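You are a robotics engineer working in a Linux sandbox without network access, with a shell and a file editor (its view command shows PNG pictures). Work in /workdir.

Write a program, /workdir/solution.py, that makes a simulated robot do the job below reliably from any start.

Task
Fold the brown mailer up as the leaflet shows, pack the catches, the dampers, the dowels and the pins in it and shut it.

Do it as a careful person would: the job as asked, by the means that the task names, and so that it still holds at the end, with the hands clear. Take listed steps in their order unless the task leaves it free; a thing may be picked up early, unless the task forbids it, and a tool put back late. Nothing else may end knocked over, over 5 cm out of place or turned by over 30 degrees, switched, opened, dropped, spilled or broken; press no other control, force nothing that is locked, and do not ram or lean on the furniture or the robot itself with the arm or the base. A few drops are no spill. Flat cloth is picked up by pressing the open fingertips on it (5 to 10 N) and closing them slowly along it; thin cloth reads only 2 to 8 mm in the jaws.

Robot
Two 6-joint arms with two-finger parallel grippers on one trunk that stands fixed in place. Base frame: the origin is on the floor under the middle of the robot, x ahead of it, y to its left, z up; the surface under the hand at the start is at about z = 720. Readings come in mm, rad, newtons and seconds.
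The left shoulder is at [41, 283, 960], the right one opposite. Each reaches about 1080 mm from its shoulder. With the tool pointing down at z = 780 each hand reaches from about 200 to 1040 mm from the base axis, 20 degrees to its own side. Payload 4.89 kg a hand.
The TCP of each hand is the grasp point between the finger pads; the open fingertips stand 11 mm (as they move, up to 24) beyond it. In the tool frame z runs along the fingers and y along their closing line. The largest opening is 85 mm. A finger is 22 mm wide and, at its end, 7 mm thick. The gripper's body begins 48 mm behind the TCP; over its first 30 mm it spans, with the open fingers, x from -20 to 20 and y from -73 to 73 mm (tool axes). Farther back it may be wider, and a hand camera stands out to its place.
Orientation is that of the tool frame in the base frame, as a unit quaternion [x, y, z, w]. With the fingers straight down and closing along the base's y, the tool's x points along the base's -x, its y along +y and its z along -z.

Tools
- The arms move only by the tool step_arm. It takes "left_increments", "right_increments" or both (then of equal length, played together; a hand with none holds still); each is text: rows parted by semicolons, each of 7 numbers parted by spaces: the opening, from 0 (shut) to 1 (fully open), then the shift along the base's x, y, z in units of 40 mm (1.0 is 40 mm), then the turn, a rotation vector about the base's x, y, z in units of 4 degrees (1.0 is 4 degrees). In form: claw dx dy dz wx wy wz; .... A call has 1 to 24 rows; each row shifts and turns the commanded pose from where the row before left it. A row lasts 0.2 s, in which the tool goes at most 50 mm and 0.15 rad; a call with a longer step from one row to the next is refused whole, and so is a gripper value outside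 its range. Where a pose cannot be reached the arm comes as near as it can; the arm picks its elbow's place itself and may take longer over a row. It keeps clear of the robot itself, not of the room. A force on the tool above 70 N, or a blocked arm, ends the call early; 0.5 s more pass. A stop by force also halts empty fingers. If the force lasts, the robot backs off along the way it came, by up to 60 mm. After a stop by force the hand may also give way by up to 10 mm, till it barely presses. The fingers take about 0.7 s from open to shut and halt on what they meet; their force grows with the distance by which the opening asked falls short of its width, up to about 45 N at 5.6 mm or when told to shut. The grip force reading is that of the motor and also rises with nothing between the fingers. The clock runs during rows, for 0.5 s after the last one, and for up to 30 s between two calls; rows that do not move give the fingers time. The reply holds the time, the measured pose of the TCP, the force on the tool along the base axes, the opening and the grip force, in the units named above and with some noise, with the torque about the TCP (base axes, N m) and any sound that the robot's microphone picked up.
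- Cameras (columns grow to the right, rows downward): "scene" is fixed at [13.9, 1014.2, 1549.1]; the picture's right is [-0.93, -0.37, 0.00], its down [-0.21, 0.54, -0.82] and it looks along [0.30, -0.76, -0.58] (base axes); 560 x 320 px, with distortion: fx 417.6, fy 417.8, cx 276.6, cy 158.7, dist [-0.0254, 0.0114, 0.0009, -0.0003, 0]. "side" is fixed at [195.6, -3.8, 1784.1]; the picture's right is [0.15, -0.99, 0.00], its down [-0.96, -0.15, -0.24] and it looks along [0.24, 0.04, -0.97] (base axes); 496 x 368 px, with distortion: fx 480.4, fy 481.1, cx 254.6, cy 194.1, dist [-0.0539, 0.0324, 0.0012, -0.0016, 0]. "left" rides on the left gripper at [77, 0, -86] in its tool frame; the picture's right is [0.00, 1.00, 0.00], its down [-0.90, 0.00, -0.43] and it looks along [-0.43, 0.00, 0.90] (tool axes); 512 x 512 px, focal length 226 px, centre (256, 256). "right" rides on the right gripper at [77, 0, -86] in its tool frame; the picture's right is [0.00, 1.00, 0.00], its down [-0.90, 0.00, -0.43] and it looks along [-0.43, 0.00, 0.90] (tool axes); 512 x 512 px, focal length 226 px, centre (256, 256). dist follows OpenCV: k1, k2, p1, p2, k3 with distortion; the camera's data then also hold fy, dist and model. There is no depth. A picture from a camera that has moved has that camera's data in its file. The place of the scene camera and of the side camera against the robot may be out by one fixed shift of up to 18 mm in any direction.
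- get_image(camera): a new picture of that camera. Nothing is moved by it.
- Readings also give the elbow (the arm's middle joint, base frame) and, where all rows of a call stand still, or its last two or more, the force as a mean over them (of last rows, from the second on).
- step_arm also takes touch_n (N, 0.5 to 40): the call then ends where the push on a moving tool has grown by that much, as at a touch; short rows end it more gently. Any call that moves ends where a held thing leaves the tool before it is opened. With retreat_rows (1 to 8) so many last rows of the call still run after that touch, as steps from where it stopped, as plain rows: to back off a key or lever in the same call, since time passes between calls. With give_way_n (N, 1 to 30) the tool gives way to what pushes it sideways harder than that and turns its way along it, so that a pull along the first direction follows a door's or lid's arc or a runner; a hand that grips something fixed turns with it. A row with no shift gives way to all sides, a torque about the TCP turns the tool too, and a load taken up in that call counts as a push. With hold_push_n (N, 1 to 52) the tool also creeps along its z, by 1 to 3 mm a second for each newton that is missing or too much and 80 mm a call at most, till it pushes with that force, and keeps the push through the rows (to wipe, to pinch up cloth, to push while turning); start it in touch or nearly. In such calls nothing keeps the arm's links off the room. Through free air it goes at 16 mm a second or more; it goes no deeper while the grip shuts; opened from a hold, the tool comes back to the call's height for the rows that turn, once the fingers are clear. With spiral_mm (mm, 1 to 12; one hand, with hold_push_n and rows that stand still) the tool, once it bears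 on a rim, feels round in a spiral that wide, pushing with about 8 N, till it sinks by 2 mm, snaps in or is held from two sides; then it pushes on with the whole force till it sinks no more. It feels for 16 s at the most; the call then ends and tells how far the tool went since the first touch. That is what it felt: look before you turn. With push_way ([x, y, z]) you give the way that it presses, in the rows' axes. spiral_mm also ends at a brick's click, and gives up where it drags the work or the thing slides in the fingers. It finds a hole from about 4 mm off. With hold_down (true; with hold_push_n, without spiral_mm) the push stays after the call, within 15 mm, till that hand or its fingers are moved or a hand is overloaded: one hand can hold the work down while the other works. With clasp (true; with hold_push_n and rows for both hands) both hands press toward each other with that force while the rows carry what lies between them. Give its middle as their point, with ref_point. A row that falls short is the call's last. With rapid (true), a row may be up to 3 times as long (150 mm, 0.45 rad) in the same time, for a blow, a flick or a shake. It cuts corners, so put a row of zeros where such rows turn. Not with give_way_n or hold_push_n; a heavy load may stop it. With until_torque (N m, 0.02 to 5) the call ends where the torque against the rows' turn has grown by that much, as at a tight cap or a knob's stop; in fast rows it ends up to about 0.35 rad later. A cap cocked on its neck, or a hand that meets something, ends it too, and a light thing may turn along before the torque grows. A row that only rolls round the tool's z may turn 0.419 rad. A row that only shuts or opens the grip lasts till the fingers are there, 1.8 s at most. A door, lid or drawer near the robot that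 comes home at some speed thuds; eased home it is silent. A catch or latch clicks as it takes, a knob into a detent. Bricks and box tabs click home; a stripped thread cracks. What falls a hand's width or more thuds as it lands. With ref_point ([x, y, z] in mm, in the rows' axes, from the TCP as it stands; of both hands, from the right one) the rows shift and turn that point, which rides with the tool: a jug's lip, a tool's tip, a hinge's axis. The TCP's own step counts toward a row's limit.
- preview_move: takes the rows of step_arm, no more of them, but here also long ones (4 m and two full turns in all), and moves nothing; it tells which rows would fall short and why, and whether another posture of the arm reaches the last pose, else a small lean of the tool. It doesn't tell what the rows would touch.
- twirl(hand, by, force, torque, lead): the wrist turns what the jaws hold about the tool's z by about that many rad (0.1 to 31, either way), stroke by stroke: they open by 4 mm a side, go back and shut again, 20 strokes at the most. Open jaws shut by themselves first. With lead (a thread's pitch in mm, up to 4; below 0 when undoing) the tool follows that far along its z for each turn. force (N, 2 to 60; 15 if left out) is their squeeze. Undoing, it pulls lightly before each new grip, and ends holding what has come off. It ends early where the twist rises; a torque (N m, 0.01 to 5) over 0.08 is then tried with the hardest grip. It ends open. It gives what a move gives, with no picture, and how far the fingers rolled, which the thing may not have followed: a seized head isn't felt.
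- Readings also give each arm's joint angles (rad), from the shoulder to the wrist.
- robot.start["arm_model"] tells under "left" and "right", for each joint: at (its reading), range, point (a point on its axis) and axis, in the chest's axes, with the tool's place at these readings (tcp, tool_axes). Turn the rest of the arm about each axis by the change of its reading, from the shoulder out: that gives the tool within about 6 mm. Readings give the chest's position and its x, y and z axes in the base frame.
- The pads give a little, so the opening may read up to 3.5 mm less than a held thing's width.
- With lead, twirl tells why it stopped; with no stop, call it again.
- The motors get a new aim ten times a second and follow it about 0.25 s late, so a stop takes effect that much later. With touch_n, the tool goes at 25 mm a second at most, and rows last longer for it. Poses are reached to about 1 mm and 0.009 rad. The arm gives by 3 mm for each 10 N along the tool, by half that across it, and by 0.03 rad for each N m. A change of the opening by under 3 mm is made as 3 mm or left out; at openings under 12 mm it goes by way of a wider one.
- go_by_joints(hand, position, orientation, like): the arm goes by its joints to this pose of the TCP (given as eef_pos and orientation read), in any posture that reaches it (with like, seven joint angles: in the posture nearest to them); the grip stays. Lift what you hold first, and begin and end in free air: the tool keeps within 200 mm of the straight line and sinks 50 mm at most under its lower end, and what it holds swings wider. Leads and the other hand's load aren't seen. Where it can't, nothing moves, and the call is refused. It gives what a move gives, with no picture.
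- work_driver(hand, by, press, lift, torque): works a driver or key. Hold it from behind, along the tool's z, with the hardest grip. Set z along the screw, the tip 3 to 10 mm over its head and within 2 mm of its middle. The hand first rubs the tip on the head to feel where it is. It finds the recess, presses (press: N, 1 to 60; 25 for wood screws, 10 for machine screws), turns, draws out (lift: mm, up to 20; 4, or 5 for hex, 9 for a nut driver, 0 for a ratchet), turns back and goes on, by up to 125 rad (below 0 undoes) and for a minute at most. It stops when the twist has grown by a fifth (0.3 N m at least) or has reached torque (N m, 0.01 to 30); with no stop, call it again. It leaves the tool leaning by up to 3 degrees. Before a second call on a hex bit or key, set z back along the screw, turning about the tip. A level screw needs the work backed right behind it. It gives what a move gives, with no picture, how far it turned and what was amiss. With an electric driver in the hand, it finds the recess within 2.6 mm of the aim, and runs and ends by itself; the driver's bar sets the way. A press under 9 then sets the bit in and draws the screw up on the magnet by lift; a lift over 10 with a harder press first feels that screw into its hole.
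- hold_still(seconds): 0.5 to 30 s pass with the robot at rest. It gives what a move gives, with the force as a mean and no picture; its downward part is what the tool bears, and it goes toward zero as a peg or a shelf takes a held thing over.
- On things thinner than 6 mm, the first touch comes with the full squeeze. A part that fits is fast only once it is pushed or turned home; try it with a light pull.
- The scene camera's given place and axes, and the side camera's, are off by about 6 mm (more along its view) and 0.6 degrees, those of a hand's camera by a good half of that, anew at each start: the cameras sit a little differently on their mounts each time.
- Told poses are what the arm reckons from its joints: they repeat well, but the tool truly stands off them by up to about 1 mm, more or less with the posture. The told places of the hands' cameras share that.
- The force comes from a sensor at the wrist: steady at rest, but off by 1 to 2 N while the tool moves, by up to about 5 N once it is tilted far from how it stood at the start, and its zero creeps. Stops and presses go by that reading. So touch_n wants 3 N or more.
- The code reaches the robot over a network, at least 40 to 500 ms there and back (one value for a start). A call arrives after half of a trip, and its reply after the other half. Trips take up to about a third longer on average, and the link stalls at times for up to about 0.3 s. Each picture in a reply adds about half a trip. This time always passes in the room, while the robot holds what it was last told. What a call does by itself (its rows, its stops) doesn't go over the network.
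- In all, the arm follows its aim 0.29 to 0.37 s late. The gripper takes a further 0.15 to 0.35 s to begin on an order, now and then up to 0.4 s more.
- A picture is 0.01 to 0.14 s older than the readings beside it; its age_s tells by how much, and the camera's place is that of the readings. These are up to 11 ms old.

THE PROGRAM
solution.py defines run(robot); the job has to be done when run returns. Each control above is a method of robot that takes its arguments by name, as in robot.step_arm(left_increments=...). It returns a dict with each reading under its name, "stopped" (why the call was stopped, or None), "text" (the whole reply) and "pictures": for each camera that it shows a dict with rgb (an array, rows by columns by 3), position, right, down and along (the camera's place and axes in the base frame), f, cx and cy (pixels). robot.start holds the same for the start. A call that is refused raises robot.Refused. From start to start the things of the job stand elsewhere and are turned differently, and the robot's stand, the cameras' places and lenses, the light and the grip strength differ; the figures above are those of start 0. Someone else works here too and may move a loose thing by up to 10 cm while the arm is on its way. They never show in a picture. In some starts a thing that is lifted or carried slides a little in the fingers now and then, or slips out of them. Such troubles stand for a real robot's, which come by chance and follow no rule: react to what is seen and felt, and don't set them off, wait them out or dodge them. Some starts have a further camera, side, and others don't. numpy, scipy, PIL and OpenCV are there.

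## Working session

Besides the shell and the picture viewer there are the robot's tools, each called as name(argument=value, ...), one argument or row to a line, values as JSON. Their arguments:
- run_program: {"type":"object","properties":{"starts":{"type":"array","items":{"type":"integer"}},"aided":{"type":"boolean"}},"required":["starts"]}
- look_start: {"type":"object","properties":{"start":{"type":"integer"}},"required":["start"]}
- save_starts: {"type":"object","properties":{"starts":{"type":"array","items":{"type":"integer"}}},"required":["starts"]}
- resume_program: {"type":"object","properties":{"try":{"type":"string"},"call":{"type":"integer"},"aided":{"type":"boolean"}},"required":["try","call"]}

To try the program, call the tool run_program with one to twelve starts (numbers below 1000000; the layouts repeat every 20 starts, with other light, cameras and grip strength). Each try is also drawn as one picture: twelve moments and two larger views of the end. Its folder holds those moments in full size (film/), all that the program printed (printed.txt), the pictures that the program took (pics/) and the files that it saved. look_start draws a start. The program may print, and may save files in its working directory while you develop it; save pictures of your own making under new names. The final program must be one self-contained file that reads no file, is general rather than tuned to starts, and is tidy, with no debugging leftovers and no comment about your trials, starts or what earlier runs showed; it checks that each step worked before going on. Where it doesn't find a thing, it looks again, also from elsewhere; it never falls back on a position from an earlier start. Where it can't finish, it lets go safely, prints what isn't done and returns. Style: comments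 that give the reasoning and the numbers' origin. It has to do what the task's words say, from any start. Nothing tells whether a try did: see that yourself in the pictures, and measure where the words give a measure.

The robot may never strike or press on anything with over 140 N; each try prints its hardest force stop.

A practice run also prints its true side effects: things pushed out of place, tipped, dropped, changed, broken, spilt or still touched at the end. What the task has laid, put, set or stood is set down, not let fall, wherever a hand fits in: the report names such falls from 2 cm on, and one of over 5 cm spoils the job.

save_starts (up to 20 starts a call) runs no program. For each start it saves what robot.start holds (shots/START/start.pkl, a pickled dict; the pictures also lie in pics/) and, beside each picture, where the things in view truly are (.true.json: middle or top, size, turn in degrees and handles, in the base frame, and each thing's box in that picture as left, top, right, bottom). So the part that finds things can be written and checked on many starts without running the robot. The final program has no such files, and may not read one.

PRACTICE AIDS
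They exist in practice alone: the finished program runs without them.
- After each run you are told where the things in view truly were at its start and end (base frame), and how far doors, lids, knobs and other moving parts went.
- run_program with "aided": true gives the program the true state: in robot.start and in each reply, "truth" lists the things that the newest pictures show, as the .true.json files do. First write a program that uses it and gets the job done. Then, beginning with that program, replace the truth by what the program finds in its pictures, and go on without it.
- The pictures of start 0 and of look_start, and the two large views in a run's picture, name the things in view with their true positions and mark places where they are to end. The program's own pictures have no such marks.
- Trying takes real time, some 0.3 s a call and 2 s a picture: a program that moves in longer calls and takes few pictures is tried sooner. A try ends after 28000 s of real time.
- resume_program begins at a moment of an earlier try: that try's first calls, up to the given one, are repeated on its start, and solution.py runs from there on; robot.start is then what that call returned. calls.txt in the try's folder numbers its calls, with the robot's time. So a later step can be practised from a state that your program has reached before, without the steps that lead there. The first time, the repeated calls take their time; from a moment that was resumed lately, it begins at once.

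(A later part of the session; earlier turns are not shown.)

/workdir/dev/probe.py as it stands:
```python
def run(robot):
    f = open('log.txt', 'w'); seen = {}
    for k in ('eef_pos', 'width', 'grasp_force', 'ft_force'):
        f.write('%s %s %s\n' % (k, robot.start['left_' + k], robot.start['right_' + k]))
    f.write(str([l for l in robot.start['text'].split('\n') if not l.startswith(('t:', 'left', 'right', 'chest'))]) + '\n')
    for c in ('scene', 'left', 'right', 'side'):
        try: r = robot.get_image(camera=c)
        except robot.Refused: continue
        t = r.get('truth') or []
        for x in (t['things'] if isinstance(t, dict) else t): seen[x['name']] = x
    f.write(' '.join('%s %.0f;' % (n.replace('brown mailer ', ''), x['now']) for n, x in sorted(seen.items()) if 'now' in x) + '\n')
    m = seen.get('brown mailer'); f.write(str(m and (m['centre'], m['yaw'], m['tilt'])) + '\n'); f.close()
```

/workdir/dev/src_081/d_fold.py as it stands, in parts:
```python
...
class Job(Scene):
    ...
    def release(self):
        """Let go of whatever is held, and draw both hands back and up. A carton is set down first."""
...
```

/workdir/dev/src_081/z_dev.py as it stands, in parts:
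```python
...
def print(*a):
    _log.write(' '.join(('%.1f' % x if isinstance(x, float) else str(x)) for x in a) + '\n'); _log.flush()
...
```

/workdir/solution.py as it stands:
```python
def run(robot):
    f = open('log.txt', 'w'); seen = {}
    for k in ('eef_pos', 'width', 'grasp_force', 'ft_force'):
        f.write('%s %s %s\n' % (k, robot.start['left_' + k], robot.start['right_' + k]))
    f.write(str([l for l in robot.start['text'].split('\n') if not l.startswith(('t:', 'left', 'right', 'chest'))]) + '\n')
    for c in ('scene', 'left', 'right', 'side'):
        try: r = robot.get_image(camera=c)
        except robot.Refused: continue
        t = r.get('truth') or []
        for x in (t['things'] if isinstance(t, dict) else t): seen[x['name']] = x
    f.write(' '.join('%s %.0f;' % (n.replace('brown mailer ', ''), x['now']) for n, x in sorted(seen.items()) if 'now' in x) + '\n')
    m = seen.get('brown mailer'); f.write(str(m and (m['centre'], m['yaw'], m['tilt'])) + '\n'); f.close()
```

resume_program(
  try="084_start141",
  call=261,
  aided=true,
)

```text
start 141: the program ran to its end; ended at 747 s after 4 calls; force stops 0; side effects: wr box lid is still touched; wr box flap is still touched; wr box right roll is still touched; picture: runs/085_start141/film.png
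truly, at the start (base frame, mm): brown mailer middle [507.0, -3.0, 721.0], turned -88.0 degrees; catches middle [620.0, 397.0, 729.0], turned 134.0 degrees; brown mailer inside top [511.0, -3.0, 723.0], turned -88.0 degrees; dampers middle [739.0, 194.0, 729.0], turned -147.0 degrees; dowels middle [759.0, -211.0, 729.0], turned 106.0 degrees; pins middle [666.0, -372.0, 729.0], turned 55.0 degrees; brown mailer right inner wall middle [512.0, -190.0, 721.0], turned to 0.0 degrees (shut 90.0, open 0.0); brown mailer right lid wing middle [672.0, -105.0, 721.0], turned to 0.0 degrees (shut 90.0, open 0.0); brown mailer right back ear middle [591.0, -119.0, 721.0], turned to 0.0 degrees (shut 90.0, open 0.0); brown mailer right wall top middle [512.0, -159.0, 721.0], turned to 0.0 degrees (shut 90.0, open 0.0); brown mailer left inner wall middle [501.0, 184.0, 721.0], turned to 0.0 degrees (shut 90.0, open 0.0); brown mailer right outer wall middle [511.0, -129.0, 721.0], turned to -0.0 degrees (shut 90.0, open 0.0); brown mailer left wall top middle [502.0, 154.0, 721.0], turned to 0.0 degrees (shut 90.0, open 0.0); brown mailer left back ear middle [584.0, 118.0, 721.0], turned to 0.0 degrees (shut 90.0, open 0.0); brown mailer left lid wing middle [666.0, 109.0, 721.0], turned to 0.0 degrees (shut 90.0, open 0.0); brown mailer left outer wall middle [503.0, 123.0, 721.0], turned to -0.0 degrees (shut 90.0, open 0.0)
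truly, at the end (base frame, mm): brown mailer middle [466.0, 1.0, 721.0], turned -89.0 degrees; catches middle [456.0, 36.0, 732.0], turned 93.0 degrees; brown mailer inside top [470.0, 1.0, 723.0], turned -89.0 degrees; dampers middle [500.0, 35.0, 732.0], turned -89.0 degrees; dowels middle [458.0, -41.0, 732.0], turned 91.0 degrees; pins middle [496.0, -43.0, 732.0], turned 93.0 degrees; brown mailer right wall top middle [468.0, -94.0, 777.0], turned to 86.1 degrees (shut 90.0, open 0.0); brown mailer tuck flap middle [484.0, 1.0, 863.0], turned to 124.2 degrees (shut 90.0, open 0.0); brown mailer right lid wing middle [492.0, -85.0, 826.0], turned to 93.1 degrees (shut 90.0, open 0.0); brown mailer right outer wall middle [468.0, -98.0, 749.0], turned to 90.1 degrees (shut 90.0, open 0.0); brown mailer right inner wall middle [468.0, -90.0, 750.0], turned to 93.2 degrees (shut 90.0, open 0.0); brown mailer lid middle [510.0, 2.0, 828.0], turned to 8.2 degrees (shut 90.0, open 0.0); brown mailer front wall middle [412.0, 0.0, 749.0], turned to 90.1 degrees (shut 90.0, open 0.0); brown mailer back wall middle [520.0, 2.0, 749.0], turned to 91.4 degrees (shut 90.0, open 0.0); brown mailer left lid wing middle [489.0, 87.0, 826.0], turned to 94.5 degrees (shut 90.0, open 0.0); brown mailer left wall top middle [464.0, 96.0, 776.0], turned to 93.4 degrees (shut 90.0, open 0.0)
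truly, parts that move: brown mailer right inner wall turns from 90 (shut) to 0 (open) degrees: 0 at the start, 0 to 107.1 on the way, 93.2 at the end; brown mailer right lid wing turns from 90 (shut) to 0 (open) degrees: 0 at the start, 0 to 172 on the way, 93.1 at the end; brown mailer right back ear turns from 90 (shut) to 0 (open) degrees: 0 at the start, -0.1 to 162.6 on the way, 89.6 at the end; brown mailer right wall top turns from 90 (shut) to 0 (open) degrees: 0 at the start, 0 to 97.4 on the way, 86.1 at the end; brown mailer left inner wall turns from 90 (shut) to 0 (open) degrees: 0 at the start, 0 to 110.5 on the way, 85.8 at the end; brown mailer right outer wall turns from 90 (shut) to 0 (open) degrees: -0 at the start, -0.3 to 90.5 on the way, 90.1 at the end; brown mailer left wall top turns from 90 (shut) to 0 (open) degrees: 0 at the start, 0 to 94 on the way, 93.4 at the end; brown mailer left back ear turns from 90 (shut) to 0 (open) degrees: 0 at the start, 0 to 160.7 on the way, 89.5 at the end
```

```bash
cd /workdir; d=$(ls -d runs/* | tail -1); echo $d; cat $d/log.txt; cat > dev/pv.py <<'E'
import sys,cv2,numpy as np,glob
d=sorted(glob.glob('/workdir/runs/*'))[-1]; P=sorted(glob.glob(d+'/pics/*.png'))[-4:]
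ims=[]
for p in P:
    i=cv2.imread(p)
    if 'scene' in p: i=i[40:240,130:400]
    if 'side' in p: i=i[40:300,120:400]
    ims.append(cv2.resize(np.clip(255*(i/255.)**.7,0,255).astype('u1'),(400*i.shape[1]//i.shape[0],400)))
cv2.imwrite('/tmp/w.png',np.hstack(ims)); print(P)
E
python3 dev/pv.py
```

```text
runs/085_start141
eef_pos [481.9, -46.6, 866.1] [455.8, -109.6, 798.2]
width 46.9 0.0
grasp_force 17.4 35.0
ft_force [2.5, 2.9, 6.8] [-5.4, -2.9, -1.4]
["stopped in row 2 (left hand): the force on the tool changed by as much as was asked; the commanded pose now lies on the row's line, as far along as the tool got"]
back wall 91; front wall 90; left lid wing 94; left wall top 93; lid 10; right back ear 90; right front ear 90; right inner wall 93; right lid wing 93; right outer wall 90; right wall top 86; tuck flap 122;
([468.0, 1.0, 721.0], -89.0, 0)
['/workdir/runs/085_start141/pics/310_scene.png', '/workdir/runs/085_start141/pics/311_left.png', '/workdir/runs/085_start141/pics/312_right.png', '/workdir/runs/085_start141/pics/313_side.png']
```

View /tmp/w.png

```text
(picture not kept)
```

```bash
cd /workdir; cmp solution.py dev/probe.py && echo probe
ls runs | tail -3
```

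```text
probe
084_start156
084_start157
085_start141
```

resume_program(
  try="084_start141",
  call=259,
  aided=true,
)

```text
start 141: the program ran to its end; ended at 741 s after 4 calls; force stops 0; side effects: wr box lid is still touched; wr box flap is still touched; wr box right side is still touched; wr box right roll is still touched; picture: runs/086_start141/film.png
truly, at the start (base frame, mm): brown mailer middle [507.0, -3.0, 721.0], turned -88.0 degrees; catches middle [620.0, 397.0, 729.0], turned 134.0 degrees; brown mailer inside top [511.0, -3.0, 723.0], turned -88.0 degrees; dampers middle [739.0, 194.0, 729.0], turned -147.0 degrees; dowels middle [759.0, -211.0, 729.0], turned 106.0 degrees; pins middle [666.0, -372.0, 729.0], turned 55.0 degrees; brown mailer right inner wall middle [512.0, -190.0, 721.0], turned to 0.0 degrees (shut 90.0, open 0.0); brown mailer right lid wing middle [672.0, -105.0, 721.0], turned to 0.0 degrees (shut 90.0, open 0.0); brown mailer right back ear middle [591.0, -119.0, 721.0], turned to 0.0 degrees (shut 90.0, open 0.0); brown mailer right wall top middle [512.0, -159.0, 721.0], turned to 0.0 degrees (shut 90.0, open 0.0); brown mailer left inner wall middle [501.0, 184.0, 721.0], turned to 0.0 degrees (shut 90.0, open 0.0); brown mailer right outer wall middle [511.0, -129.0, 721.0], turned to -0.0 degrees (shut 90.0, open 0.0); brown mailer left wall top middle [502.0, 154.0, 721.0], turned to 0.0 degrees (shut 90.0, open 0.0); brown mailer left back ear middle [584.0, 118.0, 721.0], turned to 0.0 degrees (shut 90.0, open 0.0); brown mailer left lid wing middle [666.0, 109.0, 721.0], turned to 0.0 degrees (shut 90.0, open 0.0); brown mailer left outer wall middle [503.0, 123.0, 721.0], turned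 to -0.0 degrees (shut 90.0, open 0.0)
truly, at the end (base frame, mm): brown mailer middle [485.0, 1.0, 721.0], turned -89.0 degrees; catches middle [474.0, 37.0, 732.0], turned 93.0 degrees; brown mailer inside top [489.0, 1.0, 723.0], turned -89.0 degrees; dampers middle [519.0, 35.0, 732.0], turned -89.0 degrees; dowels middle [475.0, -41.0, 732.0], turned 90.0 degrees; pins middle [514.0, -43.0, 732.0], turned 93.0 degrees; brown mailer right wall top middle [486.0, -94.0, 777.0], turned to 86.1 degrees (shut 90.0, open 0.0); brown mailer tuck flap middle [478.0, 1.0, 880.0], turned to 57.2 degrees (shut 90.0, open 0.0); brown mailer right lid wing middle [501.0, -85.0, 820.0], turned to 93.1 degrees (shut 90.0, open 0.0); brown mailer right outer wall middle [486.0, -98.0, 749.0], turned to 89.9 degrees (shut 90.0, open 0.0); brown mailer right inner wall middle [486.0, -90.0, 750.0], turned to 93.2 degrees (shut 90.0, open 0.0); brown mailer lid middle [519.0, 1.0, 826.0], turned to 18.9 degrees (shut 90.0, open 0.0); brown mailer front wall middle [431.0, 0.0, 749.0], turned to 90.1 degrees (shut 90.0, open 0.0); brown mailer left lid wing middle [500.0, 86.0, 820.0], turned to 94.5 degrees (shut 90.0, open 0.0); brown mailer back wall middle [538.0, 1.0, 749.0], turned to 91.4 degrees (shut 90.0, open 0.0); brown mailer left wall top middle [484.0, 96.0, 776.0], turned to 93.4 degrees (shut 90.0, open 0.0)
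truly, parts that move: brown mailer right inner wall turns from 90 (shut) to 0 (open) degrees: 0 at the start, 0 to 107.1 on the way, 93.2 at the end; brown mailer right lid wing turns from 90 (shut) to 0 (open) degrees: 0 at the start, 0 to 172 on the way, 93.1 at the end; brown mailer right back ear turns from 90 (shut) to 0 (open) degrees: 0 at the start, -0.1 to 162.6 on the way, 89.5 at the end; brown mailer right wall top turns from 90 (shut) to 0 (open) degrees: 0 at the start, 0 to 97.4 on the way, 86.1 at the end; brown mailer left inner wall turns from 90 (shut) to 0 (open) degrees: 0 at the start, 0 to 110.5 on the way, 85.8 at the end; brown mailer right outer wall turns from 90 (shut) to 0 (open) degrees: -0 at the start, -0.3 to 90.5 on the way, 89.9 at the end; brown mailer left wall top turns from 90 (shut) to 0 (open) degrees: 0 at the start, 0 to 94 on the way, 93.4 at the end; brown mailer left back ear turns from 90 (shut) to 0 (open) degrees: 0 at the start, 0 to 160.7 on the way, 89.5 at the end
```

```bash
cd /workdir; d=$(ls -d runs/* | tail -1); echo $d; cat $d/log.txt; grep -h -A12 "^== 14" runs/07[1478]*/log.txt | grep -E "press|bent" | head -24 | cut -c1-120
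```

```text
runs/086_start141
eef_pos [490.8, -46.5, 878.6] [456.2, -109.0, 797.3]
width 70.0 0.0
grasp_force 35.1 35.0
ft_force [5.8, 3.6, 16.5] [-4.7, -2.6, 11.6]
[]
back wall 91; front wall 90; left lid wing 94; left wall top 93; lid 19; right back ear 90; right front ear 90; right inner wall 93; right lid wing 93; right outer wall 90; right wall top 86; tuck flap 57;
([485.0, 1.0, 721.0], -89.0, 0)
  r press [-1.   1.   5.4] F [-1. -0. 17.] 0.0
#255 bent  [-1.4  1.   0.3] BW91 L37 TF110
  r press [-0.4  1.5  5.5] F [-1. -0. 18.] 0.0
#302 bent  [ 0.3 -0.7  0.4] BW91 L37 TF112
  r press [-0.   1.9  4.9] F [ 1. -1. 18.] 0.0
#299 bent  [0.1 0.1 0.6] BW91 L37 TF110
  r press [-0.7  2.2  5.4] F [-1. -1. 19.] 0.0
#307 bent  [-0.9  0.6  0.3] BW91 L37 TF110
  r press [-0.   1.5  5. ] F [ 0. -2. 18.] 0.0
#278 bent  [ 0.1 -0.7  0.6] BW91 L37 TF111
  r press [-0.5  0.7  5.1] F [ 0. -1. 17.] 0.0
#282 bent  [0.2 0.1 0.4] BW91 L38 TF111
  r press [-0.3  1.9  4.8] F [ 0. -2. 18.] 0.0
#282 bent  [ 0.1 -0.7  0.6] BW91 FW90 L37 RBE90 RFE90 RIW93 RLW92 ROW90 RWT86 TF115
  r press [-0.3  0.9  5.4] F [-0. -1. 17.] 0.0
#307 bent  [-0.1  0.2  0.5] BW91 L38 RLW92 TF110
  r press [-0.5  0.7  4.5] F [-1. -1. 17.] 0.0
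#307 bent  [0.6 0.2 0.5] BW91 FW90 L38 RBE90 RFE90 RIW93 RLW94 ROW90 RWT86 TF110
```

```bash
cd /workdir; ls; wc -l src/*.py
```

```text
__pycache__
dev
pics
runs
shots
solution.py
src
start0
   265 src/a_base.py
   475 src/b_see.py
   354 src/c_lay.py
   562 src/d_fold.py
    44 src/e_main.py
    13 src/mk.py
    96 src/z_dev.py
  1809 total
```

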